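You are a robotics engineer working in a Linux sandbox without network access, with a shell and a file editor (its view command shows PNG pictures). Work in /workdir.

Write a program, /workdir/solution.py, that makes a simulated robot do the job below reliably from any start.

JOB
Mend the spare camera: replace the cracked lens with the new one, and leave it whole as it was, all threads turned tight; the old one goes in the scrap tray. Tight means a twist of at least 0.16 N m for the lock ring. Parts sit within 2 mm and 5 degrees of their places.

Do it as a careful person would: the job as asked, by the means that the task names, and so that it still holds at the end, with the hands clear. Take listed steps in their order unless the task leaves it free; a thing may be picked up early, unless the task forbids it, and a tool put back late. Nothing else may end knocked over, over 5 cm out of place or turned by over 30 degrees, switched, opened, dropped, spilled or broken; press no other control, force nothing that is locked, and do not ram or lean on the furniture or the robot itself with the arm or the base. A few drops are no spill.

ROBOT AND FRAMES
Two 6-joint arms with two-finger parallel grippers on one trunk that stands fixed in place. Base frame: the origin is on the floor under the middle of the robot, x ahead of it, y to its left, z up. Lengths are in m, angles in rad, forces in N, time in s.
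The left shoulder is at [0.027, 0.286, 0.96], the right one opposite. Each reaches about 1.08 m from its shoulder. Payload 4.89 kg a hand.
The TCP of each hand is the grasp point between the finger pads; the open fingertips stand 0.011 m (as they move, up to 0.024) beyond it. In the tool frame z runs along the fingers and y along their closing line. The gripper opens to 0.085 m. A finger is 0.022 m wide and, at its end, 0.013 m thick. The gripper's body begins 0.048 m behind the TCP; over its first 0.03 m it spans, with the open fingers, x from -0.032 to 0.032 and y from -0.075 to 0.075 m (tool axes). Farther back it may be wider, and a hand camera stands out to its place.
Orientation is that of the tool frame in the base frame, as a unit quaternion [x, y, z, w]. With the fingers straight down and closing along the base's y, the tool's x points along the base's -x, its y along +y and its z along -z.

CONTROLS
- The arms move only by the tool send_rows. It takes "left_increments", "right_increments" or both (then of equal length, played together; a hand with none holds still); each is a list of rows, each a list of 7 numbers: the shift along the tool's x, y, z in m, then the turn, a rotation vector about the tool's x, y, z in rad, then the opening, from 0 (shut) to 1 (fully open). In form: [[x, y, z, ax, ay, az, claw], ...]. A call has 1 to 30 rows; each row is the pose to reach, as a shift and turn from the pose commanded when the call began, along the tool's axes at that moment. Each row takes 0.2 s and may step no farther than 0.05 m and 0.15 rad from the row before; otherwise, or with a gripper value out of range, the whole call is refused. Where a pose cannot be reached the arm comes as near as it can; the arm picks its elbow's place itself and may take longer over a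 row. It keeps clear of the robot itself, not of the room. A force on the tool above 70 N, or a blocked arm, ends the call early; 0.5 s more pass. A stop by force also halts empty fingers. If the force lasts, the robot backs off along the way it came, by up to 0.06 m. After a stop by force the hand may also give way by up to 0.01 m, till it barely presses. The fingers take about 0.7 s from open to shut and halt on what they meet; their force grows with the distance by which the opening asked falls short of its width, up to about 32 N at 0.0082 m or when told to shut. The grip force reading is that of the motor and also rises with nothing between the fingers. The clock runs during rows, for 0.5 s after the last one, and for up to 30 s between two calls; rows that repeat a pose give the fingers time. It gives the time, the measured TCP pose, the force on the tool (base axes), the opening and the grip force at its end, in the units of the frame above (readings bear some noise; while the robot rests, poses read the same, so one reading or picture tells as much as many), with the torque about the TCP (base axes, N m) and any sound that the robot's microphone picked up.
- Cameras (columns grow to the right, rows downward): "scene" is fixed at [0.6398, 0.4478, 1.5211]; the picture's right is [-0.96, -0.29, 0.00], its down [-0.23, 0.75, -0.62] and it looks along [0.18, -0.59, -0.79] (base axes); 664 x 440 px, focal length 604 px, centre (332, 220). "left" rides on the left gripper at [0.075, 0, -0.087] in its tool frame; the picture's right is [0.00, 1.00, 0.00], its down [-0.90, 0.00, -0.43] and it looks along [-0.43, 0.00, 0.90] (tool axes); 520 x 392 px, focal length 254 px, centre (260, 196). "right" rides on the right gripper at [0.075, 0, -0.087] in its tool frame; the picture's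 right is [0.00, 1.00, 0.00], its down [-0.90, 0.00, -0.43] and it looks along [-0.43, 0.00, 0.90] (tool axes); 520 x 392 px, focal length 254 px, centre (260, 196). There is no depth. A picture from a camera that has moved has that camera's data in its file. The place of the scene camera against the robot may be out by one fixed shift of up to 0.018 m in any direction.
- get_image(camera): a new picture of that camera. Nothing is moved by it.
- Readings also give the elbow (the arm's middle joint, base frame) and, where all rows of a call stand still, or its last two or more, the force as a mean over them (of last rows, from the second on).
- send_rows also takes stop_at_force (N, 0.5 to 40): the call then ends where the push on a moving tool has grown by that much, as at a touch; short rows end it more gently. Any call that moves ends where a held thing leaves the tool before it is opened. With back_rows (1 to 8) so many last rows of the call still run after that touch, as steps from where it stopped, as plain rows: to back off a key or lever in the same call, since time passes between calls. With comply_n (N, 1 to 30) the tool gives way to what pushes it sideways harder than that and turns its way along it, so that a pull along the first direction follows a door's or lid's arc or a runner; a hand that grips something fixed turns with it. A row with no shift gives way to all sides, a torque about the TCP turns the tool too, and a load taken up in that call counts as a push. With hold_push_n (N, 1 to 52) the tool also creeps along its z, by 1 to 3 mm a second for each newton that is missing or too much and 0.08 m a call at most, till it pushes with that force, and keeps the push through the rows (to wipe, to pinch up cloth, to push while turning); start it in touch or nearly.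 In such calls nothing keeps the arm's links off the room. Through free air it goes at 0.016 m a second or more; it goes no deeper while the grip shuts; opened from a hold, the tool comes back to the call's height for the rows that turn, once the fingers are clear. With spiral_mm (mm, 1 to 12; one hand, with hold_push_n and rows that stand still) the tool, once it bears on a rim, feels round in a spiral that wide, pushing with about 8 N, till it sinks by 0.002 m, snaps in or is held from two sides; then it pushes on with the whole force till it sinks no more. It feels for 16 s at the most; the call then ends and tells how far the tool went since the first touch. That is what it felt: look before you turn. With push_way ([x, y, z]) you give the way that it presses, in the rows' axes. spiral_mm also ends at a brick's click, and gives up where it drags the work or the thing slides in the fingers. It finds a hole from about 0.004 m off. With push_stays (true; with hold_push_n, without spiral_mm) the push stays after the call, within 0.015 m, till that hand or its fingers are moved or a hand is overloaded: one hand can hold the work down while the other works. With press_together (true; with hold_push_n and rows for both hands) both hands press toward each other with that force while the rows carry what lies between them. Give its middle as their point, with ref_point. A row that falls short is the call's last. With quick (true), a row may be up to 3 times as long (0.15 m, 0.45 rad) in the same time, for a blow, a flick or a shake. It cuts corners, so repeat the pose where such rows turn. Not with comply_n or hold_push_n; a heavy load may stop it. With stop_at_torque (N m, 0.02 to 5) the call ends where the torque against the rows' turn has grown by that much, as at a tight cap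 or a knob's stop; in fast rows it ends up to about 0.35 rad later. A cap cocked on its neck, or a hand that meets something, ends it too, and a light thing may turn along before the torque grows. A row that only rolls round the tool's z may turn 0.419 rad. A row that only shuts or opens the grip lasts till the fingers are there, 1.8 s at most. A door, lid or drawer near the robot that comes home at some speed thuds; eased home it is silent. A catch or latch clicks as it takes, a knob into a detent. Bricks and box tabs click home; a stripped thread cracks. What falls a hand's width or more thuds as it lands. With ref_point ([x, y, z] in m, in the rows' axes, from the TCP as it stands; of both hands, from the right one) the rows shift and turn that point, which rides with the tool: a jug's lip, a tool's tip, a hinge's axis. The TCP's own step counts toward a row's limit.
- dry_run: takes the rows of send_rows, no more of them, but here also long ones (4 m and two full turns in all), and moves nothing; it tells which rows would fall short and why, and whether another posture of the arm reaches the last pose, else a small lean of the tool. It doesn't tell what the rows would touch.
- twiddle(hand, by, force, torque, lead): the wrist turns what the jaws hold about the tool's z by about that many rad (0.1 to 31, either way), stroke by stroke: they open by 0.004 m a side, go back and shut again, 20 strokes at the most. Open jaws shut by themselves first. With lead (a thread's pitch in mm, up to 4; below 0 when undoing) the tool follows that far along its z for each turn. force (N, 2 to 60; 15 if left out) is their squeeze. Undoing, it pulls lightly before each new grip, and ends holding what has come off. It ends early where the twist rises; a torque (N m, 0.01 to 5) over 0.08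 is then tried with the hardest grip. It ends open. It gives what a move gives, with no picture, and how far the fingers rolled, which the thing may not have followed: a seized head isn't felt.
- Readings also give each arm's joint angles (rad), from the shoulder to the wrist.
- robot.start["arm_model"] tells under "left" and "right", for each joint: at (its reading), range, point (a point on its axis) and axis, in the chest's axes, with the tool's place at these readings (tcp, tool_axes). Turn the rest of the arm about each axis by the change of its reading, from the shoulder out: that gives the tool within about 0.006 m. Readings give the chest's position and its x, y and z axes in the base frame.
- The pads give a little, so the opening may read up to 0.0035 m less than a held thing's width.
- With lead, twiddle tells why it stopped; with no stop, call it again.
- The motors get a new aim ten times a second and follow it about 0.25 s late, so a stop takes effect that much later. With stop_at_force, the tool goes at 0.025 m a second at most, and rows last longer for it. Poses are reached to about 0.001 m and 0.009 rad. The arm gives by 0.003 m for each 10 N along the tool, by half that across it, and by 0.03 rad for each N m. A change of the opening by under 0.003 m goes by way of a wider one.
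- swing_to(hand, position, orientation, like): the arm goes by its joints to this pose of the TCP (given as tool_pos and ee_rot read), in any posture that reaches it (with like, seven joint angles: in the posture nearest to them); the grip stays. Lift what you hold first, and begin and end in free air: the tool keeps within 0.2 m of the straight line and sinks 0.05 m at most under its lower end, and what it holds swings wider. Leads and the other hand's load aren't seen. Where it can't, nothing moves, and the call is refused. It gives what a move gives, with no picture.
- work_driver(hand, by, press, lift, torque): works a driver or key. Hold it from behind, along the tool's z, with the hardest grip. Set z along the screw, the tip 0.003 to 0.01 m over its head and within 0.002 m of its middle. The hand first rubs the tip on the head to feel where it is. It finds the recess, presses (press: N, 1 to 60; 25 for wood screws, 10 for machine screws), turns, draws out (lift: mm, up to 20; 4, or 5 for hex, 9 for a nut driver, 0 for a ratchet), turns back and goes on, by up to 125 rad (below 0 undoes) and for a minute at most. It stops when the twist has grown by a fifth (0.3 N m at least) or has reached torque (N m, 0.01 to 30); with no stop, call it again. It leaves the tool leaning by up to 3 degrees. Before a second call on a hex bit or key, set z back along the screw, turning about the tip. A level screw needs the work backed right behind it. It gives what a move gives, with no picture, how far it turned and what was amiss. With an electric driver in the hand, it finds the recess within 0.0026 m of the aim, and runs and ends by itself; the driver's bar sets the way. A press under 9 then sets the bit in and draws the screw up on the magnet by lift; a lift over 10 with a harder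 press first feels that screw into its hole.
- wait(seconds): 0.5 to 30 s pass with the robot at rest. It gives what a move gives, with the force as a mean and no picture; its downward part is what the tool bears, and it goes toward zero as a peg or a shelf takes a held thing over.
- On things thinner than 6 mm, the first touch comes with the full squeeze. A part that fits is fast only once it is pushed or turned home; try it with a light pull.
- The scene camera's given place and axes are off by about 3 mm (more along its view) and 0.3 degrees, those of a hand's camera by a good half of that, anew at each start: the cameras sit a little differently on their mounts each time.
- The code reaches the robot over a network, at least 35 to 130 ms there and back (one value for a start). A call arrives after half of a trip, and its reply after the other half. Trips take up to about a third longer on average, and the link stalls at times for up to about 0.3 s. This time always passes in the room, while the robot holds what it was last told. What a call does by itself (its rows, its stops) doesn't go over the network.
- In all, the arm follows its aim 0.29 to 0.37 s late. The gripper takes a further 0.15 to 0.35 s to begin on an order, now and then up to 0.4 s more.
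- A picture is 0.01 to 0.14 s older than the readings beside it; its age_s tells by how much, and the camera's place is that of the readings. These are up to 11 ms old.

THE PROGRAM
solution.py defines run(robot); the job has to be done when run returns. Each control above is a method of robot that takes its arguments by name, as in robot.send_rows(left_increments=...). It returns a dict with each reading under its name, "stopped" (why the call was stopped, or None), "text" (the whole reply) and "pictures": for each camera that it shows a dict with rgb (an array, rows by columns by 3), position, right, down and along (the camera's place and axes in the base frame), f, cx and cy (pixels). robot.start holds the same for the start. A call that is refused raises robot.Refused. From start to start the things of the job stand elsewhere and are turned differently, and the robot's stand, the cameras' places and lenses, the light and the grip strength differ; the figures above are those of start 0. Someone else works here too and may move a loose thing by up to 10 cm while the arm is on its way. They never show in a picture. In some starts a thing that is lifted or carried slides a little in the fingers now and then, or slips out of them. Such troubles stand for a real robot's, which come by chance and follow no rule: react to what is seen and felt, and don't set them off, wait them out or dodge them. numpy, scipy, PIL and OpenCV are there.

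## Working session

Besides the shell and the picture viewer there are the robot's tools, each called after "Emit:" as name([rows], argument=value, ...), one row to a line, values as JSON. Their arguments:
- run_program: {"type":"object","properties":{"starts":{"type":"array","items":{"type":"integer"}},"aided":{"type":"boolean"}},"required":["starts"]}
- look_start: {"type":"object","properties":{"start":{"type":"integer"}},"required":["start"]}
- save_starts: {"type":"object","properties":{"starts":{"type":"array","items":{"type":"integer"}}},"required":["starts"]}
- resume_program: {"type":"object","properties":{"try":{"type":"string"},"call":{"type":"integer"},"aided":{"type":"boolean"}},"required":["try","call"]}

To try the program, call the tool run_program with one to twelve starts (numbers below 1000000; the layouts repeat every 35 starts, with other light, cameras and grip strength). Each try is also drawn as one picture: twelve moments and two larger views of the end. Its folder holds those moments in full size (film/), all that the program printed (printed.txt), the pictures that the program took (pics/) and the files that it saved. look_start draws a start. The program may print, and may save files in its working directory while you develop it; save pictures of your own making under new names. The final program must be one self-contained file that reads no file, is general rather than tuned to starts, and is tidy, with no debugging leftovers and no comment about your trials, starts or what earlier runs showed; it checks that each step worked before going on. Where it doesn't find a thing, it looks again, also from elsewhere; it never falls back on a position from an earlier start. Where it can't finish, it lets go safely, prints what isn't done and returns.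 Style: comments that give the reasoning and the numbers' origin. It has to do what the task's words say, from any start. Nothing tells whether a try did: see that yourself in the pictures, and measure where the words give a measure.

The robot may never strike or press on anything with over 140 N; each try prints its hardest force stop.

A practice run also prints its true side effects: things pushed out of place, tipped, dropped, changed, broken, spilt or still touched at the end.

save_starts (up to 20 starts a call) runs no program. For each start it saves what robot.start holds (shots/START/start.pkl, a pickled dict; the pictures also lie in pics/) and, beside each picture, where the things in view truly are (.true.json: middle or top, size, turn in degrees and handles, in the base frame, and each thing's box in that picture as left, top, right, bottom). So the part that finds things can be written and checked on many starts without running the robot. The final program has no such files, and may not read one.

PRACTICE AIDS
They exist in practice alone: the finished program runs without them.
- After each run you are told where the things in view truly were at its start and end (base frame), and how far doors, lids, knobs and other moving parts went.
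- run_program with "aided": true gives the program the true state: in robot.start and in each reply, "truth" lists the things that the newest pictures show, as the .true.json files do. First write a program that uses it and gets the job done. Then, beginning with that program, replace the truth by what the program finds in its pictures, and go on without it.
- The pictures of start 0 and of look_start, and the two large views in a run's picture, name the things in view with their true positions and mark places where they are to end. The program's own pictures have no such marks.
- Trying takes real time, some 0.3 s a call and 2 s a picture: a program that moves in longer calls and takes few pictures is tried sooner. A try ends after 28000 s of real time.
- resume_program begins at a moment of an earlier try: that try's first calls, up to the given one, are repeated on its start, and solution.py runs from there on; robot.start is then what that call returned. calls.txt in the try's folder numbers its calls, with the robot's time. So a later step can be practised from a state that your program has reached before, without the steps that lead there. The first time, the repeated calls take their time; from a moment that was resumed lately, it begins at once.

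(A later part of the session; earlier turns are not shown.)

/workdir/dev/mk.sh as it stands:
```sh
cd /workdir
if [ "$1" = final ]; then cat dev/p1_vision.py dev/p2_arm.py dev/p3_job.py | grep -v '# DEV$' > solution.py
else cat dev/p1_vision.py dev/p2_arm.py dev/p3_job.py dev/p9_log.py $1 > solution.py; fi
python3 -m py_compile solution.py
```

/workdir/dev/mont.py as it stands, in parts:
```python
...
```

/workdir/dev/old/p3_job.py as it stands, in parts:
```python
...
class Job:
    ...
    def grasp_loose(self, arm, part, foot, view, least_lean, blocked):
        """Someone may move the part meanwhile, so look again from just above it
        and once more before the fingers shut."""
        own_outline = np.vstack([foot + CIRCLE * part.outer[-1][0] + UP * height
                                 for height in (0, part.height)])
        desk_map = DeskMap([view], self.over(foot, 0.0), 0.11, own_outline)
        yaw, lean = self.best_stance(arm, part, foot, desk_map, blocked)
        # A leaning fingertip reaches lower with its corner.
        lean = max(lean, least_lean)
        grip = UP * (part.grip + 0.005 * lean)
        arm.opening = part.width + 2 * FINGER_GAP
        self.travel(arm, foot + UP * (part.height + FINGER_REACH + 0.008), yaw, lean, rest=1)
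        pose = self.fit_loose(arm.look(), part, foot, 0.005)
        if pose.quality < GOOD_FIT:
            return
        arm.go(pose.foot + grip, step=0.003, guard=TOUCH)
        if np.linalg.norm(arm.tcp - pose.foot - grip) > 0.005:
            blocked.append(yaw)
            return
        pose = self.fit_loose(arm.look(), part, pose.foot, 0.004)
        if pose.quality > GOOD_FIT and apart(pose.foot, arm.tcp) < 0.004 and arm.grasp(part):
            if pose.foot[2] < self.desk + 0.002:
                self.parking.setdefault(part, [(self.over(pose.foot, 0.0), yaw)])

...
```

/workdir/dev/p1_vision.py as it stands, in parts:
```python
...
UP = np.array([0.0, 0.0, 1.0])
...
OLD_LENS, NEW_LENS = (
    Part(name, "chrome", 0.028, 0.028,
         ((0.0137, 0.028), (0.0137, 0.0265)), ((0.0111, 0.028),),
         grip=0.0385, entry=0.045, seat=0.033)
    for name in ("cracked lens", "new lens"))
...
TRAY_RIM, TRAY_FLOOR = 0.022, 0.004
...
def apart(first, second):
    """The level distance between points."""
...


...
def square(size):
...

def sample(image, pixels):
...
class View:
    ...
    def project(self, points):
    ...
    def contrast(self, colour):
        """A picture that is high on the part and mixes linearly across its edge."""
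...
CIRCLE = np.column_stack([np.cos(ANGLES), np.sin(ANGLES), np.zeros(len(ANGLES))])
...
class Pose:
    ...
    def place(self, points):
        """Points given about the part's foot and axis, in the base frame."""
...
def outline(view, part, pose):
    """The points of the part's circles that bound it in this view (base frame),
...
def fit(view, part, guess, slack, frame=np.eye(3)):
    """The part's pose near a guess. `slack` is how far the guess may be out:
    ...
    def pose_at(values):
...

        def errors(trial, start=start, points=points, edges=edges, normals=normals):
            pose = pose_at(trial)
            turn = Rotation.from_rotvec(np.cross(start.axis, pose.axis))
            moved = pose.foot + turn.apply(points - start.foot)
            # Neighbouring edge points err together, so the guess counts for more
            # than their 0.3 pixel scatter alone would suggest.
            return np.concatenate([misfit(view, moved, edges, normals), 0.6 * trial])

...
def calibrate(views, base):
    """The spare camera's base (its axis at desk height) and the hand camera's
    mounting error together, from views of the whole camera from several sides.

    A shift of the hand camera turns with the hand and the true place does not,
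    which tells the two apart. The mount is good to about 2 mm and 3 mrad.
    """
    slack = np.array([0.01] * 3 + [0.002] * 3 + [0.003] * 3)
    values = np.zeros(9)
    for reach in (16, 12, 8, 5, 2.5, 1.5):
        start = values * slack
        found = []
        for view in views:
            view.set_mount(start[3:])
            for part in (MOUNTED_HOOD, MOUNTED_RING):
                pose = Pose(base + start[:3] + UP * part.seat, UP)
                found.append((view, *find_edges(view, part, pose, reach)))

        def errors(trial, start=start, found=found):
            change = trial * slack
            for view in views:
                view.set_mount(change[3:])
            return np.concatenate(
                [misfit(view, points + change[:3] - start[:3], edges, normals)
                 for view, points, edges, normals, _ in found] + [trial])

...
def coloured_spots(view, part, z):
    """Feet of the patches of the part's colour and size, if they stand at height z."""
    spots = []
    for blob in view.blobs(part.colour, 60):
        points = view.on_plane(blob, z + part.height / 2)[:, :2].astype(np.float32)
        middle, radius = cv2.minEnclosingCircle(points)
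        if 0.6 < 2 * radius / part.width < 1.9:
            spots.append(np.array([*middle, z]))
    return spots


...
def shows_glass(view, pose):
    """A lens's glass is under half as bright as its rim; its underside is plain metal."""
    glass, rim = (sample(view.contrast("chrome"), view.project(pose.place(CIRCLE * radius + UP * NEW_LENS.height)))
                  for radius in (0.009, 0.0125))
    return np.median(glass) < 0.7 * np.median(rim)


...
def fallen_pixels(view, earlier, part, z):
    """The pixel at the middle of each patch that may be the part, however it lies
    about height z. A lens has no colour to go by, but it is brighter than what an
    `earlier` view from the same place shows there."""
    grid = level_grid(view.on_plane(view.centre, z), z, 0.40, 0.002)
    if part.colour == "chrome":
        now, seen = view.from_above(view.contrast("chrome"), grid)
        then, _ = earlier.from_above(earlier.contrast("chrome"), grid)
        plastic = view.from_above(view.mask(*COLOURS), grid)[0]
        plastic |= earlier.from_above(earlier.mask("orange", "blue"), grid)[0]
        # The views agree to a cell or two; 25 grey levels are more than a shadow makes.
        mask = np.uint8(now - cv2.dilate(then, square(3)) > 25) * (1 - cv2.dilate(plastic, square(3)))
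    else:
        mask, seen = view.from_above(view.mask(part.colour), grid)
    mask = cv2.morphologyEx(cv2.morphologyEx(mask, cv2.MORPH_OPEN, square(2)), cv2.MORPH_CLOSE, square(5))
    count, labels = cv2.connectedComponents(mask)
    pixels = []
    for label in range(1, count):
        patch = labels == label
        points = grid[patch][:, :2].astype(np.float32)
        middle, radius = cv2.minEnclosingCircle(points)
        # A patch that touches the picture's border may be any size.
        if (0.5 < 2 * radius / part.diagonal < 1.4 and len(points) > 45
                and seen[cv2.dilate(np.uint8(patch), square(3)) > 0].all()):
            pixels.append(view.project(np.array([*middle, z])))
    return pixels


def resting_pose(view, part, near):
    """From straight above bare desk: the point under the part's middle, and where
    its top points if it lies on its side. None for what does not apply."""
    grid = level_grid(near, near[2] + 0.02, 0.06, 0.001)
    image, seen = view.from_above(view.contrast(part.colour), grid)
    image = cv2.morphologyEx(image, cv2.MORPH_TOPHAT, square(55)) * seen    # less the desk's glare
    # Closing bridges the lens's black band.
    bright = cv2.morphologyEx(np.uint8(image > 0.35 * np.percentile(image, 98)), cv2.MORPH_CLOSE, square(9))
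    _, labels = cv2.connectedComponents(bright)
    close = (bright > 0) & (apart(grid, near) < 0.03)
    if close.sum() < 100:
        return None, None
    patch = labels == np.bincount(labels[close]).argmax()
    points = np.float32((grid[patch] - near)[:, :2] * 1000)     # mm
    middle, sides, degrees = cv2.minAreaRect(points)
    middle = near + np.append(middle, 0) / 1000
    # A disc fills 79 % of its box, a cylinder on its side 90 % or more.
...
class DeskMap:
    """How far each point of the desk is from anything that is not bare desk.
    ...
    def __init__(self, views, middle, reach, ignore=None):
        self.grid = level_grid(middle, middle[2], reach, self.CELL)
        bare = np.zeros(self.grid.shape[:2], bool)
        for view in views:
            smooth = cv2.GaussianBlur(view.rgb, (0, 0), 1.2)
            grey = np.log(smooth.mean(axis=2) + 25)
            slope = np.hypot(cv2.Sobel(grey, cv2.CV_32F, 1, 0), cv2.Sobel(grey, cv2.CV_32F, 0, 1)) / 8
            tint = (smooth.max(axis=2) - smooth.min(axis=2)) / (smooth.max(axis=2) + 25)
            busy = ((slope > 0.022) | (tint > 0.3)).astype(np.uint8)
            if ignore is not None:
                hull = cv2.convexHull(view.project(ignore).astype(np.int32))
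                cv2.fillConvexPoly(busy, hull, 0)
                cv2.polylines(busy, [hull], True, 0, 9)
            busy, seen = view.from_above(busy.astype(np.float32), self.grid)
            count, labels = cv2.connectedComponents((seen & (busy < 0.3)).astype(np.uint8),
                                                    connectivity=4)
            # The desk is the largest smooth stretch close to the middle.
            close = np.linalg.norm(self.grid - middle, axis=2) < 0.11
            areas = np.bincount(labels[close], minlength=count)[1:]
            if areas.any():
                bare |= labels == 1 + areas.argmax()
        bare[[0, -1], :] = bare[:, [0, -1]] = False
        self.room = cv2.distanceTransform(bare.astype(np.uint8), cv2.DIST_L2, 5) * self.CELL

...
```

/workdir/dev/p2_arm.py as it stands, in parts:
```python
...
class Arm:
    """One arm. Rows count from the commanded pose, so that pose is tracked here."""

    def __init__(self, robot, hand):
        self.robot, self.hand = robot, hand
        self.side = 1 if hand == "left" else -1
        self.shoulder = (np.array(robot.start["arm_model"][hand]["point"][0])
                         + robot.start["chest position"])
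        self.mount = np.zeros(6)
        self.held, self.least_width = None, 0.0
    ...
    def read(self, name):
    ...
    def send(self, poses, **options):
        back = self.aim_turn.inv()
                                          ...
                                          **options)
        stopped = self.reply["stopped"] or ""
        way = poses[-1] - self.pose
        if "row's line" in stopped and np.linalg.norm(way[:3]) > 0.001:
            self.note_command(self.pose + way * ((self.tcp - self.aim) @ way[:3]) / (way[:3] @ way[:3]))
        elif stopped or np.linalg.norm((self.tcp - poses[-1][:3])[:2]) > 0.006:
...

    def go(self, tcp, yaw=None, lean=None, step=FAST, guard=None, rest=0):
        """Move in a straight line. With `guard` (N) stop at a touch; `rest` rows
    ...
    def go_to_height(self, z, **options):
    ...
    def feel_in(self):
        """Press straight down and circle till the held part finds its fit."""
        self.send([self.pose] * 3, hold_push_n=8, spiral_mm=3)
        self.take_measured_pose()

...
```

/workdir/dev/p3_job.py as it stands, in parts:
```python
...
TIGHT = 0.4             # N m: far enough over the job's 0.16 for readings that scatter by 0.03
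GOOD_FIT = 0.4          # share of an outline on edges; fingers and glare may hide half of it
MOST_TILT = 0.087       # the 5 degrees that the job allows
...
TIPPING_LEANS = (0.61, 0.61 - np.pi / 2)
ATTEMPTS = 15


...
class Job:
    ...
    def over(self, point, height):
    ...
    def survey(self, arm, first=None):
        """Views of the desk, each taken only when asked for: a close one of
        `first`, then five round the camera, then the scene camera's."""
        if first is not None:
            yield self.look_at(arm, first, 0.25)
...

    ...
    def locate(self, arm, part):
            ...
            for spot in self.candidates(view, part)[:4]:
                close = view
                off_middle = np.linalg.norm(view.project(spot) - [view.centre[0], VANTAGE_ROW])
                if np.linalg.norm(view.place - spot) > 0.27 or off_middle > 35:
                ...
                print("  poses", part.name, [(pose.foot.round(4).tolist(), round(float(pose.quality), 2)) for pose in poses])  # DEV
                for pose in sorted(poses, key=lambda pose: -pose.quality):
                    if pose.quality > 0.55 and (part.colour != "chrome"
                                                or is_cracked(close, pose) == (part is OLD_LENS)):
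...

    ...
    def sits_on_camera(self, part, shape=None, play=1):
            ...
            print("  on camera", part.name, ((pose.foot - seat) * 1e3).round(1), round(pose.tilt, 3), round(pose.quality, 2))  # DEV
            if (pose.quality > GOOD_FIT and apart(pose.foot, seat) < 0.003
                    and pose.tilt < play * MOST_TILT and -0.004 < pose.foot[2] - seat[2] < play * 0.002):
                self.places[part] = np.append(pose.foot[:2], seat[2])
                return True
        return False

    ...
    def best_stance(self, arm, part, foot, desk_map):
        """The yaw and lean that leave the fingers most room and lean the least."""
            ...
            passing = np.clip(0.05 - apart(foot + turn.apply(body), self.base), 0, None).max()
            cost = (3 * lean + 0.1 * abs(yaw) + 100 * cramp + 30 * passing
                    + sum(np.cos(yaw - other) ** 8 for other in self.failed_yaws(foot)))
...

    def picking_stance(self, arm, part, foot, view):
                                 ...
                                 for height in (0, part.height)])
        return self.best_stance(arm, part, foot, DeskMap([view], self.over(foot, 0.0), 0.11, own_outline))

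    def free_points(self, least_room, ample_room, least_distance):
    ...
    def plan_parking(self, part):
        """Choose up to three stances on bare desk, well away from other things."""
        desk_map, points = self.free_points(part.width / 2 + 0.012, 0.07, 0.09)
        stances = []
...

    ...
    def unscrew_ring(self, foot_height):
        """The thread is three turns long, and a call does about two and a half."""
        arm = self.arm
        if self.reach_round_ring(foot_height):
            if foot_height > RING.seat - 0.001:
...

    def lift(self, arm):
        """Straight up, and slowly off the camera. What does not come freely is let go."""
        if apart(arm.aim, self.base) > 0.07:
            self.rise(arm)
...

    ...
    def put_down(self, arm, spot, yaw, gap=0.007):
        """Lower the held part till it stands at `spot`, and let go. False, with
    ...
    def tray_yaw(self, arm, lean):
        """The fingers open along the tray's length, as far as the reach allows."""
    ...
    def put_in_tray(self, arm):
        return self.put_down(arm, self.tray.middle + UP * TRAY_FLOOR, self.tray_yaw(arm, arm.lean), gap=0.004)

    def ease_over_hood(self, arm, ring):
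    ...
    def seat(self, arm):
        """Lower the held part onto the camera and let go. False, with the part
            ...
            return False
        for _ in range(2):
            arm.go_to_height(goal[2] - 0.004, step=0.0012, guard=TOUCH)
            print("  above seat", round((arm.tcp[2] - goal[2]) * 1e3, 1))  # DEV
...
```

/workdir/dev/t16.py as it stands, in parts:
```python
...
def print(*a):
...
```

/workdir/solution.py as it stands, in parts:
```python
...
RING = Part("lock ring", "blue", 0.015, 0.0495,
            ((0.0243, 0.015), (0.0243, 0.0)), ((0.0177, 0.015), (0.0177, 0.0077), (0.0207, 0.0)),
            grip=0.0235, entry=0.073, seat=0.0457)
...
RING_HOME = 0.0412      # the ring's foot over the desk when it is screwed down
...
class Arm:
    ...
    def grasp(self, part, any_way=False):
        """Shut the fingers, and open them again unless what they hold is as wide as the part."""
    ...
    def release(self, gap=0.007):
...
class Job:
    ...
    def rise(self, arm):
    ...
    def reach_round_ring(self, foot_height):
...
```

```bash
cd /workdir && cp solution.py /tmp/before_tidy.py && python3 - <<'EOF'
def edit(p, pairs):
    s=open(p).read()
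    for a,b in pairs:
        assert s.count(a)==1,(s.count(a),a)
        s=s.replace(a,b)
    open(p,'w').write(s)

edit('dev/p1_vision.py',[
('''    glass, rim = (sample(view.contrast("chrome"), view.project(pose.place(CIRCLE * radius + UP * NEW_LENS.height)))
                  for radius in (0.009, 0.0125))
''','''    circles = (pose.place(CIRCLE * radius + UP * NEW_LENS.height) for radius in (0.009, 0.0125))
    glass, rim = (sample(view.contrast("chrome"), view.project(circle)) for circle in circles)
'''),
('''    mask = cv2.morphologyEx(cv2.morphologyEx(mask, cv2.MORPH_OPEN, square(2)), cv2.MORPH_CLOSE, square(5))
    count, labels = cv2.connectedComponents(mask)
''','''    mask = cv2.morphologyEx(mask, cv2.MORPH_OPEN, square(2))
    count, labels = cv2.connectedComponents(cv2.morphologyEx(mask, cv2.MORPH_CLOSE, square(5)))
'''),
('''    # Closing bridges the lens's black band.
    bright = cv2.morphologyEx(np.uint8(image > 0.35 * np.percentile(image, 98)), cv2.MORPH_CLOSE, square(9))
''','''    bright = np.uint8(image > 0.35 * np.percentile(image, 98))
    bright = cv2.morphologyEx(bright, cv2.MORPH_CLOSE, square(9))   # bridges the lens's black band
'''),
('''        def errors(trial, start=start, points=points, edges=edges, normals=normals):
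            pose = pose_at(trial)
''','''        def errors(scaled, start=start, points=points, edges=edges, normals=normals):
            pose = pose_at(scaled)
'''),
("normals), 0.6 * trial])","normals), 0.6 * scaled])"),
('''        def errors(trial, start=start, found=found):
            change = trial * slack
''','''        def errors(scaled, start=start, found=found):
            change = scaled * slack
'''),
("in found] + [trial])","in found] + [scaled])"),
('''    for reach in (16, 12, 8, 5, 2.5, 1.5):
''','''    for reach in (16, 12, 8, 5, 2.5, 1.5):     # pixels; from this near, one is about 0.5 mm
'''),
('''        if 0.6 < 2 * radius / part.width < 1.9:
''','''        if 0.6 < 2 * radius / part.width < 1.9:     # a slanted view stretches it by its height
'''),
('''            busy = ((slope > 0.022) | (tint > 0.3)).astype(np.uint8)
''','''            # Grain and soft shadows change it by under 2 % a pixel, a colour cast by under 30 %.
            busy = ((slope > 0.022) | (tint > 0.3)).astype(np.uint8)
'''),
])

edit('dev/p2_arm.py',[
('''        """Press straight down and circle till the held part finds its fit."""
''','''        """Press straight down and circle till the held part finds its fit. A spiral
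        of 3 mm covers the errors of the arm and the pictures together."""
'''),
('''        stopped = self.reply["stopped"] or ""
        way = poses[-1] - self.pose
''','''        stopped = self.reply["stopped"] or ""
        way = poses[-1] - self.pose
        # After a touch the commanded pose lies on the rows' line, as far along as the tool got.
'''),
('''        """One arm.'''[8:],'''"""One arm.'''),
])

edit('dev/p3_job.py',[
('''ATTEMPTS = 15
''','''ATTEMPTS = 15           # for each step; getting a fallen part back may take several
'''),
('''        `first`, then five round the camera, then the scene camera's."""
''','''        `first`, then five round the camera, then the scene camera's. From 0.3 m
        a hand picture spans 0.6 m, with a lens's rim still two pixels wide."""
'''),
('''                close = view
                off_middle''','''                # Cracks are a pixel wide, so they need a near view from almost straight above.
                close = view
                off_middle'''),
('''                for pose in sorted(poses, key=lambda pose: -pose.quality):
''','''                # Standing free, a part shows well over half of its outline.
                for pose in sorted(poses, key=lambda pose: -pose.quality):
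'''),
('''            if (pose.quality > GOOD_FIT and apart(pose.foot, seat) < 0.003
                    and pose.tilt < play * MOST_TILT and -0.004 < pose.foot[2] - seat[2] < play * 0.002):
''','''            if (pose.quality > GOOD_FIT and apart(pose.foot, seat) < 0.003
                    and pose.tilt < play * MOST_TILT
                    and -0.004 < pose.foot[2] - seat[2] < play * 0.002):
'''),
('''            cost = (3 * lean''','''            # 0.1 rad of lean weighs as much as 3 mm too little room for the fingers or 10 for the body.
            cost = (3 * lean'''),
('''        return self.best_stance(arm, part, foot, DeskMap([view], self.over(foot, 0.0), 0.11, own_outline))
''','''        desk_map = DeskMap([view], self.over(foot, 0.0), 0.11, own_outline)
        return self.best_stance(arm, part, foot, desk_map)
'''),
('''        """Choose up to three stances on bare desk, well away from other things."""
''','''        """Choose up to three stances on bare desk, well away from other things and
        farther from the camera than the hand's body reaches (0.075 m)."""
'''),
('''        return self.put_down(arm, self.tray.middle + UP * TRAY_FLOOR, self.tray_yaw(arm, arm.lean), gap=0.004)
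''','''        floor = self.tray.middle + UP * TRAY_FLOOR
        return self.put_down(arm, floor, self.tray_yaw(arm, arm.lean), gap=0.004)
'''),
('''        """Straight up, and slowly off the camera. What does not come freely is let go."""
''','''        """Straight up, and slowly off the camera. A loose part weighs under 1 N and
        rubs with a few; what holds back with 12 is let go."""
'''),
('''        """The thread is three turns long, and a call does about two and a half."""
''','''        """The thread is three turns long, and a call does about two and a half.
        The twist allowed is enough to undo a ring that has been turned TIGHT."""
'''),
('''        for _ in range(2):
            arm.go_to_height(goal[2] - 0.004''','''        # A part caught on an edge stays several mm high; 1.5 allow for the arm and the picture.
        for _ in range(2):
            arm.go_to_height(goal[2] - 0.004'''),
])
EOF
bash dev/mk.sh final && python3 dev/lint.py && diff /tmp/before_tidy.py solution.py | grep -c '^[<>]' && sed -n 595,800p solution.py
```

```text
undefined set()
missing attrs set()
1542 lines
60
# --------------------------------------------------------------------------

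class Unfinished(Exception):
    """The job cannot go on; the text says why."""


class Dropped(Exception):
    """The part is no longer between the fingers."""


FULL_OPENING = 0.085
# Shift per 0.2 s row. The arm's error grows with its speed: about 2 mm after
# FAST rows, 0.5 mm after SLOW ones.
FAST, CARRY, BRISK, SLOW = 0.04, 0.02, 0.005, 0.002
TURN_STEP = 0.13            # the limit is 0.15 rad a row
TOUCH = 3.0                 # N; the force readings scatter by 0.5
# From the robot's arm model: upper arm plus forearm, the wrist's sideways and
# forward offsets, and the wrist's centre to the TCP.
ARM_LENGTH, WRIST_SIDEWAYS, WRIST_FORWARD, HAND_LENGTH = 0.817, 0.127, 0.100, 0.242
HAND_CAMERA = np.array([0.075, 0.0, -0.087])
FINGER_ROW = 228            # open fingers show below this row of a hand picture
VANTAGE_ROW = 125           # what lies 0.17 rad off the tool's axis shows in this row


def tool_turn(yaw, lean):
    """Fingers down, then leaned away from the hand camera about their closing
    line, then turned about the vertical. Flat pads hold an upright cylinder at
    any such lean, and a lean outward lengthens the reach."""
    return Rotation.from_euler("ZY", [yaw, np.pi - lean])


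class Arm:
    """One arm. Rows count from the commanded pose, so that pose is tracked here."""

    def __init__(self, robot, hand):
        self.robot, self.hand = robot, hand
        self.side = 1 if hand == "left" else -1
        self.shoulder = (np.array(robot.start["arm_model"][hand]["point"][0])
                         + robot.start["chest position"])
        self.mount = np.zeros(6)
        self.held, self.least_width = None, 0.0
        self.standing_by = False
        self.reply = robot.start
        self.opening = min(self.read("width"), FULL_OPENING)
        self.take_measured_pose()

    def read(self, name):
        return self.reply[f"{self.hand}_{name}"]

    @property
    def tcp(self):
        return np.array(self.read("tool_pos"))

    @property
    def turn(self):
        return Rotation.from_quat(self.read("ee_rot"))

    @property
    def pose(self):
        """The commanded x, y, z, yaw and lean."""
        return np.array([*self.aim, self.yaw, self.lean])

    def note_command(self, pose):
        self.aim, (self.yaw, self.lean) = pose[:3], pose[3:]
        self.aim_turn = tool_turn(self.yaw, self.lean)

    def take_measured_pose(self):
        self.aim, self.aim_turn, self.readings = self.tcp, self.turn, 1
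        _, closing, fingers = self.turn.as_matrix().T
        yaw = np.arctan2(-closing[0], closing[1])
        # The joints tell which way round the wrist is wound.
        joints = self.read("joint angles")
        wound = self.side * (joints[-1] - joints[0])
        self.yaw = yaw + 2 * np.pi * np.round((wound - yaw) / (2 * np.pi))
        self.lean = np.arctan2(fingers[:2] @ heading(yaw)[:2], -fingers[2])

    def bearing(self, point):
        """The direction of the arm's plane when its wrist is over that point."""
        dx, dy = (point - self.shoulder)[:2]
        return np.arctan2(dy, dx) + self.side * np.arcsin(min(1, WRIST_SIDEWAYS / np.hypot(dx, dy)))

    def spare_reach(self, tcp, yaw=0.0, lean=0.0):
        """How far the arm is from being stretched straight at this pose."""
        fingers = np.sin(lean) * heading(yaw) - np.cos(lean) * UP
        wrist = tcp - HAND_LENGTH * fingers
        outward = heading(self.bearing(wrist))
        offset = wrist - self.shoulder
        link = unit(np.array([-fingers[2], fingers @ outward]))
        return ARM_LENGTH - np.linalg.norm([offset @ outward, offset[2]] - WRIST_FORWARD * link)

    def send(self, poses, **options):
        back = self.aim_turn.inv()
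        rows = [[*back.apply(pose[:3] - self.aim), *(back * tool_turn(*pose[3:])).as_rotvec(),
                 self.opening / FULL_OPENING] for pose in poses]
        if "hold_push_n" in options:
            options["push_way"] = back.apply(-UP).tolist()
        self.reply = self.robot.send_rows(**{f"{self.hand}_increments": np.array(rows).tolist()},
                                          **options)
        stopped = self.reply["stopped"] or ""
        way = poses[-1] - self.pose
        # After a touch the commanded pose lies on the rows' line, as far along as the tool got.
        if "row's line" in stopped and np.linalg.norm(way[:3]) > 0.001:
            self.note_command(self.pose + way * ((self.tcp - self.aim) @ way[:3]) / (way[:3] @ way[:3]))
        elif stopped or np.linalg.norm((self.tcp - poses[-1][:3])[:2]) > 0.006:
            self.take_measured_pose()
        else:
            self.note_command(poses[-1])
        if self.held and (self.read("width") < self.least_width or "left the tool" in stopped):
            self.held = None
            self.take_measured_pose()
            raise Dropped
        return not stopped

    def go(self, tcp, yaw=None, lean=None, step=FAST, guard=None, rest=0):
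        """Move in a straight line. With `guard` (N) stop at a touch; `rest` rows
        let the arm come to rest for a picture. True if it got there."""
        begin = self.pose
        end = np.array([*tcp, self.yaw if yaw is None else yaw, self.lean if lean is None else lean])
        count = int(np.ceil(max(np.linalg.norm((end - begin)[:3]) / step,
                                np.linalg.norm((end - begin)[3:]) / TURN_STEP, 1)))
        path = [*np.linspace(begin, end, count + 1)[1:]] + [end] * rest
        # At most 20 rows a call, so that no row turns by more than half a circle.
        for first in range(0, len(path), 20):
            poses = path[first:first + 20]
            if not self.send(poses, **({"stop_at_force": guard} if guard else {})):
                return False
            if np.linalg.norm(self.tcp - poses[-1][:3]) > 0.006:
                self.take_measured_pose()
                return False
        if step <= BRISK:
            # After slow rows the readings scatter round the true commanded pose.
            # Their running mean works off the error that stops leave in the tracked one.
            self.readings = min(self.readings + 1, 8)
            self.aim = self.aim + (self.tcp - self.aim) / self.readings
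        return True

    def go_to_height(self, z, **options):
        return self.go([*self.aim[:2], z], **options)

    def set_fingers(self, opening):
        self.opening = min(opening, FULL_OPENING)
        self.send([self.pose] * 2)

    def hold(self, part, width):
        """The opening may read 3.5 mm under a held thing's width; 6 mm under, it is gone."""
        self.held, self.opening, self.least_width = part, 0.0, width - 0.006

    def grasp(self, part, any_way=False):
        """Shut the fingers, and open them again unless what they hold is as wide as the part."""
        opening = self.opening
        self.set_fingers(0.0)
        least, most = part.width, part.width
        if any_way:
            least, most = min(part.width, part.height), part.diagonal
        if least - 0.004 < self.read("width") < most + 0.004:
            self.hold(part, least)
        else:
            self.set_fingers(opening)
        return self.held is not None

    def release(self, gap=0.007):
        self.held = None
        self.set_fingers(self.read("width") + 2 * gap)

    def feel_in(self):
        """Press straight down and circle till the held part finds its fit. A spiral
        of 3 mm covers the errors of the arm and the pictures together."""
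        self.send([self.pose] * 3, hold_push_n=8, spiral_mm=3)
        self.take_measured_pose()

    def slide(self, tcp, lean):
        """Move sideways while bearing down lightly; the height follows what is below."""
        end = np.array([*tcp, self.yaw, lean])
        self.send(np.linspace(self.pose, end, 9)[1:], hold_push_n=TOUCH)
        self.aim = np.append(self.aim[:2], self.tcp[2])

    def twiddle(self, by, torque):
        """Turn the ring, following its thread. How far it went, and why it stopped."""
        self.reply = self.robot.twiddle(hand=self.hand, by=by, force=30, torque=torque,
                                        lead=float(np.sign(by) * THREAD_PITCH))
        self.take_measured_pose()
        self.opening = min(self.read("width"), FULL_OPENING)
        return abs(float(self.reply.get("fingers rolled", 0))), self.reply["stopped"] or ""

    def look(self):
        picture = self.robot.get_image(camera=self.hand)["pictures"][self.hand]
        return View(picture, self.mount, FINGER_ROW)

    def vantage(self, point, distance):
        """A pose (tcp, yaw, lean) whose picture shows the point from that far,
        well above the fingers."""
        sight = np.array([-np.sin(0.17), 0.0, np.cos(0.17)])
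        for lean in np.arange(0, 1.0, 0.05):
            yaw = self.bearing(point) if lean else 0.0
            tcp = point - tool_turn(yaw, lean).apply(HAND_CAMERA + distance * sight)
            if self.spare_reach(tcp, yaw, lean) > 0.012:
                break
        return tcp, yaw, lean


# --------------------------------------------------------------------------
# The job
# --------------------------------------------------------------------------

TRAVEL = 0.110          # TCP over the desk: a held ring clears the hood by 13 mm
FINGER_REACH = 0.024    # the fingertips past the TCP, at most
```

Emit:
run_program(starts=[1050,1051,1052,1053,1054,1055,1056,1057,1058,1059,1060,1061])

```text
start 1050: the program ran to its end; ended at 526 s after 176 calls; force stops 0; side effects: none; picture: runs/033_start1050/film.png
truly, at the start (base frame, m): new lens middle [0.852, -0.151, 0.764], turned 141.0 degrees; lens hood middle [0.88, -0.04, 0.809], turned -90.0 degrees; lock ring middle [0.88, -0.04, 0.799], turned -90.0 degrees; cracked lens middle [0.88, -0.04, 0.797], turned -90.0 degrees; scrap tray top [0.91, 0.13, 0.754], turned -90.0 degrees
truly, at the end (base frame, m): new lens middle [0.88, -0.04, 0.797], turned 87.0 degrees; lens hood middle [0.88, -0.04, 0.809], turned -88.0 degrees; lock ring middle [0.88, -0.04, 0.799], turned -114.0 degrees; cracked lens middle [0.912, 0.131, 0.768], turned -70.0 degrees; scrap tray top [0.91, 0.13, 0.754], turned -90.0 degrees
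Done: find the camera, the tray and the new lens
Done: take off the lock ring
Done: take off the hood
Done: take out the cracked lens
The new lens slipped out of the fingers.
Done: put in the new lens
Done: put the hood back
Done: put the lock ring back
Done: tighten the lock ring
Done: see that the cracked lens is in the tray

start 1051: the program ran to its end; ended at 497 s after 170 calls; force stops 0; side effects: none; picture: runs/033_start1051/film.png
truly, at the start (base frame, m): new lens middle [0.859, -0.168, 0.764], turned 128.0 degrees; lens hood middle [0.88, -0.04, 0.809], turned -90.0 degrees; lock ring middle [0.88, -0.04, 0.799], turned -90.0 degrees; cracked lens middle [0.88, -0.04, 0.797], turned -90.0 degrees; scrap tray top [0.91, 0.13, 0.754], turned -90.0 degrees; scrap tray middle [0.91, 0.13, 0.761], turned -90.0 degrees
truly, at the end (base frame, m): new lens middle [0.88, -0.04, 0.797], turned 73.0 degrees; lens hood middle [0.88, -0.04, 0.809], turned -99.0 degrees; lock ring middle [0.88, -0.04, 0.799], turned -80.0 degrees; cracked lens middle [0.913, 0.133, 0.768], turned -69.0 degrees; scrap tray top [0.91, 0.13, 0.754], turned -90.0 degrees
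Done: find the camera, the tray and the new lens
Done: take off the lock ring
Done: take off the hood
Done: take out the cracked lens
The new lens slipped out of the fingers.
Done: put in the new lens
Done: put the hood back
Done: put the lock ring back
Done: tighten the lock ring
Done: see that the cracked lens is in the tray

start 1052: the program ran to its end; ended at 498 s after 151 calls; force stops 0; side effects: none; picture: runs/033_start1052/film.png
truly, at the start (base frame, m): new lens middle [0.78, -0.104, 0.764], turned 31.0 degrees; lens hood middle [0.83, 0.01, 0.809], turned -90.0 degrees; lock ring middle [0.83, 0.01, 0.799], turned -90.0 degrees; cracked lens middle [0.83, 0.01, 0.797], turned -90.0 degrees; scrap tray top [0.86, 0.18, 0.754], turned -90.0 degrees
truly, at the end (base frame, m): new lens middle [0.83, 0.01, 0.797], turned 21.0 degrees; lens hood middle [0.83, 0.01, 0.809], turned -90.0 degrees; lock ring middle [0.83, 0.01, 0.799], turned 31.0 degrees; cracked lens middle [0.861, 0.181, 0.768], turned -90.0 degrees; scrap tray top [0.86, 0.18, 0.754], turned -90.0 degrees
Done: find the camera, the tray and the new lens
Done: take off the lock ring
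Done: take off the hood
Done: take out the cracked lens
Done: put in the new lens
Done: put the hood back
Done: put the lock ring back
Done: tighten the lock ring
Done: see that the cracked lens is in the tray

start 1053: the program ran to its end; ended at 451 s after 158 calls; force stops 0; side effects: none; picture: runs/033_start1053/film.png
truly, at the start (base frame, m): new lens middle [0.825, -0.205, 0.764], turned 8.0 degrees; lens hood middle [0.88, -0.09, 0.809], turned -90.0 degrees; lock ring middle [0.88, -0.09, 0.799], turned -90.0 degrees; cracked lens middle [0.88, -0.09, 0.797], turned -90.0 degrees; scrap tray top [0.91, 0.08, 0.754], turned -90.0 degrees
truly, at the end (base frame, m): new lens middle [0.88, -0.09, 0.797], turned 11.0 degrees; lens hood middle [0.88, -0.09, 0.809], turned -81.0 degrees; lock ring middle [0.88, -0.09, 0.799], turned -89.0 degrees; cracked lens middle [0.912, 0.082, 0.768], turned -86.0 degrees; scrap tray top [0.91, 0.08, 0.754], turned -90.0 degrees
Done: find the camera, the tray and the new lens
Done: take off the lock ring
Done: take off the hood
Done: take out the cracked lens
Done: put in the new lens
Done: put the hood back
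Done: put the lock ring back
Done: tighten the lock ring
Done: see that the cracked lens is in the tray

start 1054: the program ran to its end; ended at 452 s after 151 calls; force stops 0; side effects: none; picture: runs/033_start1054/film.png
truly, at the start (base frame, m): new lens middle [0.724, -0.151, 0.764], turned -165.0 degrees; lens hood middle [0.73, -0.04, 0.809], turned -90.0 degrees; lock ring middle [0.73, -0.04, 0.799], turned -90.0 degrees; cracked lens middle [0.73, -0.04, 0.797], turned -90.0 degrees; scrap tray top [0.76, 0.13, 0.754], turned -90.0 degrees; scrap tray middle [0.76, 0.13, 0.761], turned -90.0 degrees
truly, at the end (base frame, m): new lens middle [0.73, -0.04, 0.797], turned 136.0 degrees; lens hood middle [0.73, -0.04, 0.809], turned -96.0 degrees; lock ring middle [0.73, -0.04, 0.799], turned -115.0 degrees; cracked lens middle [0.762, 0.13, 0.768], turned -89.0 degrees; scrap tray top [0.76, 0.13, 0.754], turned -90.0 degrees
Done: find the camera, the tray and the new lens
Done: take off the lock ring
Done: take off the hood
Done: take out the cracked lens
Done: put in the new lens
Done: put the hood back
Done: put the lock ring back
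Done: tighten the lock ring
Done: see that the cracked lens is in the tray

start 1055: the program ran to its end; ended at 444 s after 147 calls; force stops 0; side effects: none; picture: runs/033_start1055/film.png
truly, at the start (base frame, m): new lens middle [0.84, -0.259, 0.764], turned -92.0 degrees; lens hood middle [0.78, -0.09, 0.809], turned -90.0 degrees; lock ring middle [0.78, -0.09, 0.799], turned -90.0 degrees; cracked lens middle [0.78, -0.09, 0.797], turned -90.0 degrees; scrap tray top [0.728, -0.241, 0.754], turned 77.0 degrees; scrap tray middle [0.728, -0.241, 0.761], turned 77.0 degrees
truly, at the end (base frame, m): new lens middle [0.78, -0.09, 0.797], turned -92.0 degrees; lens hood middle [0.78, -0.09, 0.809], turned -90.0 degrees; lock ring middle [0.78, -0.09, 0.799], turned -133.0 degrees; cracked lens middle [0.73, -0.241, 0.768], turned -101.0 degrees; scrap tray top [0.728, -0.241, 0.754], turned 77.0 degrees; scrap tray middle [0.728, -0.241, 0.761], turned 77.0 degrees
Done: find the camera, the tray and the new lens
Done: take off the lock ring
Done: take off the hood
Done: take out the cracked lens
Done: put in the new lens
Done: put the hood back
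Done: put the lock ring back
Done: tighten the lock ring
Done: see that the cracked lens is in the tray

start 1056: the program ran to its end; ended at 474 s after 162 calls; force stops 0; side effects: none; picture: runs/033_start1056/film.png
truly, at the start (base frame, m): new lens middle [0.927, -0.235, 0.764], turned -6.0 degrees; lens hood middle [0.88, -0.14, 0.809], turned -90.0 degrees; lock ring middle [0.88, -0.14, 0.799], turned -90.0 degrees; cracked lens middle [0.88, -0.14, 0.797], turned -90.0 degrees; scrap tray top [0.91, 0.03, 0.754], turned -90.0 degrees
truly, at the end (base frame, m): new lens middle [0.88, -0.14, 0.797], turned 27.0 degrees; lens hood middle [0.88, -0.14, 0.809], turned -100.0 degrees; lock ring middle [0.88, -0.14, 0.799], turned -97.0 degrees; cracked lens middle [0.914, 0.031, 0.768], turned -154.0 degrees; scrap tray top [0.91, 0.03, 0.754], turned -90.0 degrees
Done: find the camera, the tray and the new lens
Done: take off the lock ring
Done: take off the hood
The cracked lens slipped out of the fingers.
Done: take out the cracked lens
Done: put in the new lens
Done: put the hood back
Done: put the lock ring back
Done: tighten the lock ring
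Done: see that the cracked lens is in the tray

start 1057: the program ran to its end; ended at 449 s after 149 calls; force stops 0; side effects: none; picture: runs/033_start1057/film.png
truly, at the start (base frame, m): new lens middle [0.817, -0.261, 0.764], turned -29.0 degrees; lens hood middle [0.88, -0.14, 0.809], turned -90.0 degrees; lock ring middle [0.88, -0.14, 0.799], turned -90.0 degrees; cracked lens middle [0.88, -0.14, 0.797], turned -90.0 degrees; scrap tray top [0.792, -0.097, 0.757], turned 32.0 degrees
truly, at the end (base frame, m): new lens middle [0.88, -0.14, 0.797], turned -27.0 degrees; lens hood middle [0.88, -0.14, 0.809], turned -93.0 degrees; lock ring middle [0.88, -0.14, 0.799], turned -91.0 degrees; cracked lens middle [0.793, -0.097, 0.771], turned -148.0 degrees; scrap tray top [0.792, -0.097, 0.757], turned 32.0 degrees
Done: find the camera, the tray and the new lens
Done: take off the lock ring
Done: take off the hood
Done: take out the cracked lens
Done: put in the new lens
Done: put the hood back
Done: put the lock ring back
Done: tighten the lock ring
Done: see that the cracked lens is in the tray

start 1058: the program ran to its end; ended at 460 s after 149 calls; force stops 0; side effects: none; picture: runs/033_start1058/film.png
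truly, at the start (base frame, m): new lens middle [0.91, -0.361, 0.764], turned -161.0 degrees; lens hood middle [0.88, -0.14, 0.809], turned -90.0 degrees; lock ring middle [0.88, -0.14, 0.799], turned -90.0 degrees; cracked lens middle [0.88, -0.14, 0.797], turned -90.0 degrees; scrap tray top [0.853, -0.262, 0.754], turned 34.0 degrees
truly, at the end (base frame, m): new lens middle [0.88, -0.14, 0.797], turned -156.0 degrees; lens hood middle [0.88, -0.14, 0.809], turned -88.0 degrees; lock ring middle [0.88, -0.14, 0.799], turned -111.0 degrees; cracked lens middle [0.855, -0.26, 0.768], turned -148.0 degrees; scrap tray top [0.853, -0.262, 0.754], turned 34.0 degrees
Done: find the camera, the tray and the new lens
Done: take off the lock ring
Done: take off the hood
Done: take out the cracked lens
Done: put in the new lens
Done: put the hood back
Done: put the lock ring back
Done: tighten the lock ring
Done: see that the cracked lens is in the tray

start 1059: the program ran to its end; ended at 481 s after 165 calls; force stops 0; side effects: none; picture: runs/033_start1059/film.png
truly, at the start (base frame, m): new lens middle [0.829, -0.043, 0.764], turned -114.0 degrees; lens hood middle [0.73, 0.01, 0.809], turned -90.0 degrees; lock ring middle [0.73, 0.01, 0.799], turned -90.0 degrees; cracked lens middle [0.73, 0.01, 0.797], turned -90.0 degrees; scrap tray top [0.667, -0.109, 0.754], turned 104.0 degrees; scrap tray middle [0.667, -0.109, 0.761], turned 104.0 degrees; computer mouse middle [0.92, -0.165, 0.769], turned -82.0 degrees
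truly, at the end (base frame, m): new lens middle [0.731, 0.01, 0.797], turned -113.0 degrees; lens hood middle [0.73, 0.01, 0.809], turned -90.0 degrees; lock ring middle [0.73, 0.01, 0.799], turned -120.0 degrees; cracked lens middle [0.669, -0.109, 0.768], turned -71.0 degrees; scrap tray top [0.667, -0.109, 0.754], turned 104.0 degrees; scrap tray middle [0.667, -0.109, 0.761], turned 104.0 degrees
Done: find the camera, the tray and the new lens
Done: take off the lock ring
Done: take off the hood
Done: take out the cracked lens
Done: put in the new lens
Done: put the hood back
Done: put the lock ring back
Done: tighten the lock ring
Done: see that the cracked lens is in the tray

start 1060: the program ran to its end; ended at 463 s after 152 calls; force stops 0; side effects: none; picture: runs/033_start1060/film.png
truly, at the start (base frame, m): new lens middle [0.888, -0.249, 0.764], turned -157.0 degrees; lens hood middle [0.83, -0.04, 0.809], turned -90.0 degrees; lock ring middle [0.83, -0.04, 0.799], turned -90.0 degrees; cracked lens middle [0.83, -0.04, 0.797], turned -90.0 degrees; scrap tray top [0.86, 0.13, 0.754], turned -90.0 degrees; scrap tray middle [0.86, 0.13, 0.761], turned -90.0 degrees; computer mouse middle [1.02, -0.215, 0.769], turned -82.0 degrees
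truly, at the end (base frame, m): new lens middle [0.83, -0.04, 0.797], turned -158.0 degrees; lens hood middle [0.83, -0.04, 0.809], turned -88.0 degrees; lock ring middle [0.83, -0.04, 0.799], turned -88.0 degrees; cracked lens middle [0.863, 0.132, 0.768], turned -90.0 degrees; scrap tray top [0.86, 0.13, 0.754], turned -90.0 degrees
Done: find the camera, the tray and the new lens
Done: take off the lock ring
Done: take off the hood
Done: take out the cracked lens
Done: put in the new lens
Done: put the hood back
Done: put the lock ring back
Done: tighten the lock ring
Done: see that the cracked lens is in the tray

start 1061: the program ran to its end; ended at 495 s after 164 calls; force stops 0; side effects: none; picture: runs/033_start1061/film.png
truly, at the start (base frame, m): new lens middle [0.844, -0.249, 0.764], turned 152.0 degrees; lens hood middle [0.78, -0.09, 0.809], turned -90.0 degrees; lock ring middle [0.78, -0.09, 0.799], turned -90.0 degrees; cracked lens middle [0.78, -0.09, 0.797], turned -90.0 degrees; scrap tray top [0.81, 0.08, 0.754], turned -90.0 degrees; scrap tray middle [0.81, 0.08, 0.761], turned -90.0 degrees
truly, at the end (base frame, m): new lens middle [0.78, -0.09, 0.797], turned 137.0 degrees; lens hood middle [0.78, -0.091, 0.809], turned -90.0 degrees; lock ring middle [0.78, -0.09, 0.799], turned -109.0 degrees; cracked lens middle [0.81, 0.082, 0.768], turned -90.0 degrees; scrap tray top [0.81, 0.08, 0.754], turned -90.0 degrees
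Done: find the camera, the tray and the new lens
Done: take off the lock ring
Done: take off the hood
Done: take out the cracked lens
Done: put in the new lens
Done: put the hood back
Done: put the lock ring back
Done: tighten the lock ring
Done: see that the cracked lens is in the tray
```

```bash
cd /workdir && cp solution.py dev/final_033.py && md5sum solution.py && for s in 1050 1051 1056; do echo "$s: $(grep -B6 -A2 wait runs/033_start$s/calls.txt | tr '\n' ';')"; done; echo; grep -n twiddle runs/033_start1052/calls.txt; tail -8 runs/033_start1052/calls.txt; ls runs/033_start1052; for s in 1050 1051 1056; do n=$(grep wait runs/033_start$s/calls.txt | cut -d' ' -f1); python3 - $s $n <<'EOF'
import sys,glob
s,n=sys.argv[1],int(sys.argv[2])
k=sum(1 for l in open(f'runs/033_start{s}/calls.txt') if 'get_image' in l and int(l.split()[0])<n)
ps=sorted(p for p in glob.glob(f'runs/033_start{s}/pics/*.png') if '/000_' not in p)
print(*ps[k-1:k+3])
EOF
done > /tmp/l.txt; python3 dev/mont.py /tmp/m.png 0.62 4 - $(cat /tmp/l.txt)
```

```text
da75660ddf60cf329bbd87fd88563d18  solution.py
1050: 84 258.9 s get_image;85 261.4 s send_rows;86 261.4 s get_image;87 263.1 s send_rows;88 265.4 s send_rows;89 267.6 s send_rows;90 271.2 s wait;91 272.5 s send_rows;92 272.6 s get_image;
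1051: 84 257.4 s get_image;85 259.9 s send_rows;86 259.9 s get_image;87 261.7 s send_rows;88 264.1 s send_rows;89 266.4 s send_rows;90 269.9 s wait;91 271.3 s send_rows;92 271.3 s get_image;
1056: 66 215.0 s send_rows;67 216.8 s send_rows;68 218.9 s send_rows;69 220.6 s send_rows;70 224.0 s send_rows;71 226.5 s send_rows;72 230.1 s wait;73 232.3 s send_rows;74 232.4 s get_image;

37:37 128.4 s twiddle
38:38 176.6 s twiddle
144:144 459.8 s twiddle
145:145 487.7 s twiddle
144 459.8 s twiddle
145 487.7 s twiddle
146 489.4 s send_rows
147 491.4 s send_rows
148 491.5 s get_image
149 493.9 s send_rows
150 494.1 s get_image
151 498.2 s send_rows
calls.txt
film
film.png
pics
printed.txt
solution.py
```

View /tmp/m.png

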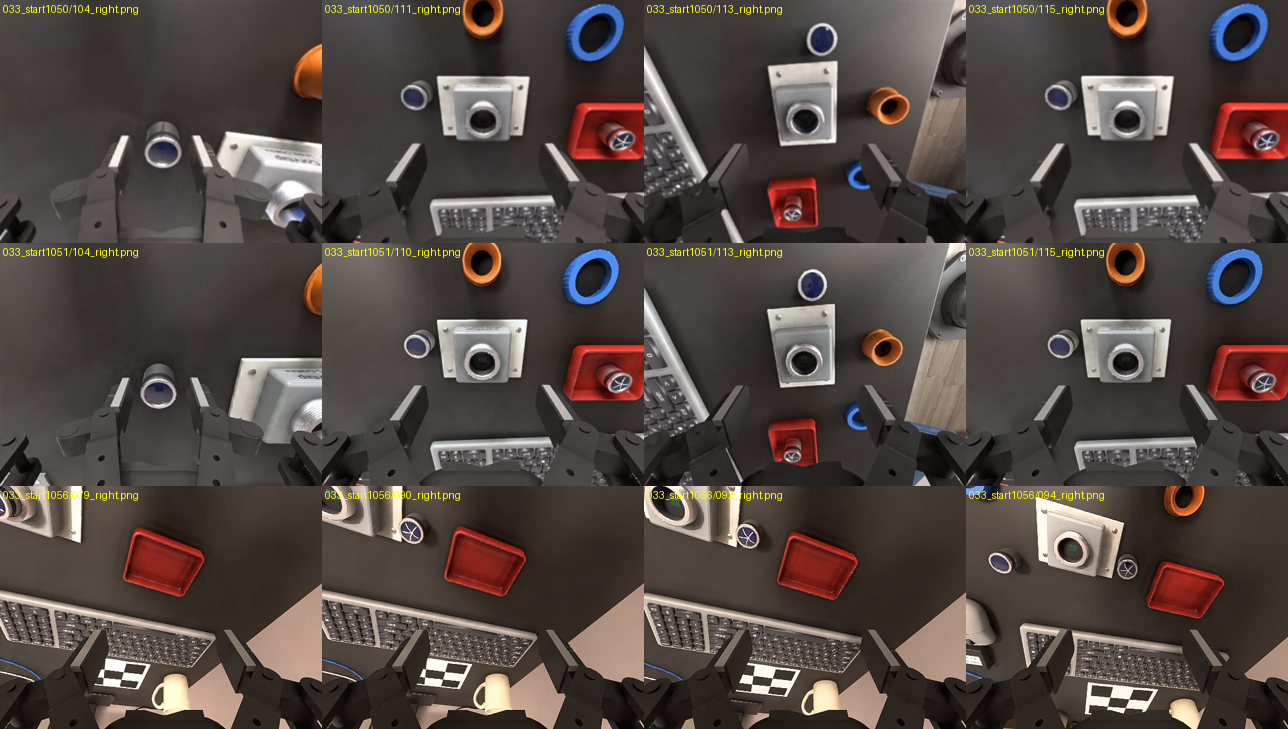

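```bash
cd /workdir && cat > dev/t17.py <<'EOF'


def run(robot):
    job = Job(robot)
    truth = robot.get_image(camera="scene")["truth"]
    c = [x for x in truth if x["name"] == "lock ring"][0]
    job.base = np.array([*c["centre"][:2], 0.75])
    print("ring", c["centre"], c["yaw"], c["tilt"])
    arm = job.arm
    job.reach_round_ring(RING_HOME)
    arm.grasp(RING)
    arm.held = None
    zero = robot.wait(seconds=1)["right_moment"][2]
    out = []
    for _ in range(14):
        arm.go(arm.aim, yaw=arm.yaw + 0.006, step=0.01, rest=2)
        out.append(round(abs(arm.read("moment")[2] - zero), 2))
    for _ in range(4):
        arm.go(arm.aim, yaw=arm.yaw + 0.06, step=0.01, rest=2)
        out.append(round(abs(arm.read("moment")[2] - zero), 2))
    print("twist while undoing", out)
    arm.release()
    job.rise(arm)
    c = [x for x in robot.get_image(camera="right")["truth"] if x["name"] == "lock ring"][0]
    print("ring", c["centre"], c["yaw"])
EOF
cat dev/final_033.py dev/t17.py > solution.py; tail -1 runs/033_start1055/calls.txt; tail -1 runs/033_start1053/calls.txt
```

```text
147 444.2 s send_rows
158 451.2 s send_rows
```

Emit:
resume_program(try="033_start1052", call=151, aided=true)

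```text
start 1052: the program crashed; ended at 419 s after 3 calls; force stops 0; side effects: none; picture: runs/034_start1052/film.png
truly, at the start (base frame, m): new lens middle [0.78, -0.104, 0.764], turned 31.0 degrees; lens hood middle [0.83, 0.01, 0.809], turned -90.0 degrees; lock ring middle [0.83, 0.01, 0.799], turned -90.0 degrees; cracked lens middle [0.83, 0.01, 0.797], turned -90.0 degrees; scrap tray top [0.86, 0.18, 0.754], turned -90.0 degrees
truly, at the end (base frame, m): new lens middle [0.83, 0.01, 0.797], turned -37.0 degrees; lens hood middle [0.831, 0.01, 0.809], turned 21.0 degrees; lock ring middle [0.83, 0.01, 0.819], turned -36.0 degrees; cracked lens middle [0.861, 0.182, 0.768], turned -91.0 degrees; scrap tray top [0.86, 0.18, 0.754], turned -90.0 degrees
ring [0.83, 0.01, 0.819] -36.0 16
Traceback (most recent call last):
  File "solution.py", line 1551, in run
    job.reach_round_ring(RING_HOME)
    ~~~~~~~~~~~~~~~~~~~~^^^^^^^^^^^
  File "solution.py", line 1193, in reach_round_ring
    self.travel(arm, grip + UP * 0.010, 0.0, 0.0)
    ~~~~~~~~~~~^^^^^^^^^^^^^^^^^^^^^^^^^^^^^^^^^^
  File "solution.py", line 865, in travel
    self.rise(arm)
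    ~~~~~~~~~^^^^^
  File "solution.py", line 851, in rise
    arm.go(arm.aim, lean=0.0)
    ~~~~~~^^^^^^^^^^^^^^^^^^^
  File "solution.py", line 719, in go
    if not self.send(poses, **({"stop_at_force": guard} if guard else {})):
           ~~~~~~~~~^^^^^^^^^^^^^^^^^^^^^^^^^^^^^^^^^^^^^^^^^^^^^^^^^^^^^^
  File "solution.py", line 691, in send
    self.reply = self.robot.send_rows(**{f"{self.hand}_increments": np.array(rows).tolist()},
                 ~~~~~~~~~~~~~~~~~~~~^^^^^^^^^^^^^^^^^^^^^^^^^^^^^^^^^^^^^^^^^^^^^^^^^^^^^^^^
Refused: row 1 steps farther than a row can; nothing moved
```

Emit:
resume_program(try="033_start1055", call=147, aided=true)

```text
start 1055: the program ran to its end; ended at 404 s after 29 calls; force stops 0; side effects: none; picture: runs/035_start1055/film.png
truly, at the start (base frame, m): new lens middle [0.84, -0.259, 0.764], turned -92.0 degrees; lens hood middle [0.78, -0.09, 0.809], turned -90.0 degrees; lock ring middle [0.78, -0.09, 0.799], turned -90.0 degrees; cracked lens middle [0.78, -0.09, 0.797], turned -90.0 degrees; scrap tray top [0.728, -0.241, 0.754], turned 77.0 degrees; scrap tray middle [0.728, -0.241, 0.761], turned 77.0 degrees
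truly, at the end (base frame, m): new lens middle [0.78, -0.091, 0.797], turned -97.0 degrees; lens hood middle [0.874, -0.154, 0.769], turned -150.0 degrees; lock ring middle [0.873, 0.032, 0.757], turned -87.0 degrees; cracked lens middle [0.728, -0.24, 0.768], turned -103.0 degrees; scrap tray top [0.728, -0.241, 0.754], turned 77.0 degrees; keyboard middle [1.01, 0.04, 0.763], turned -87.0 degrees; scrap tray middle [0.728, -0.241, 0.761], turned 77.0 degrees; computer mouse middle [0.97, -0.265, 0.769], turned -82.0 degrees; spare paper board middle [1.225, 0.07, 0.75]
ring [0.873, 0.032, 0.757] -87.0 0
twist while undoing [0.02, 0.0, 0.05, 0.02, 0.01, 0.01, 0.01, 0.01, 0.01, 0.02, 0.06, 0.06, 0.0, 0.03, 0.05, 0.01, 0.04, 0.02]
ring [0.873, 0.032, 0.757] -87.0
```

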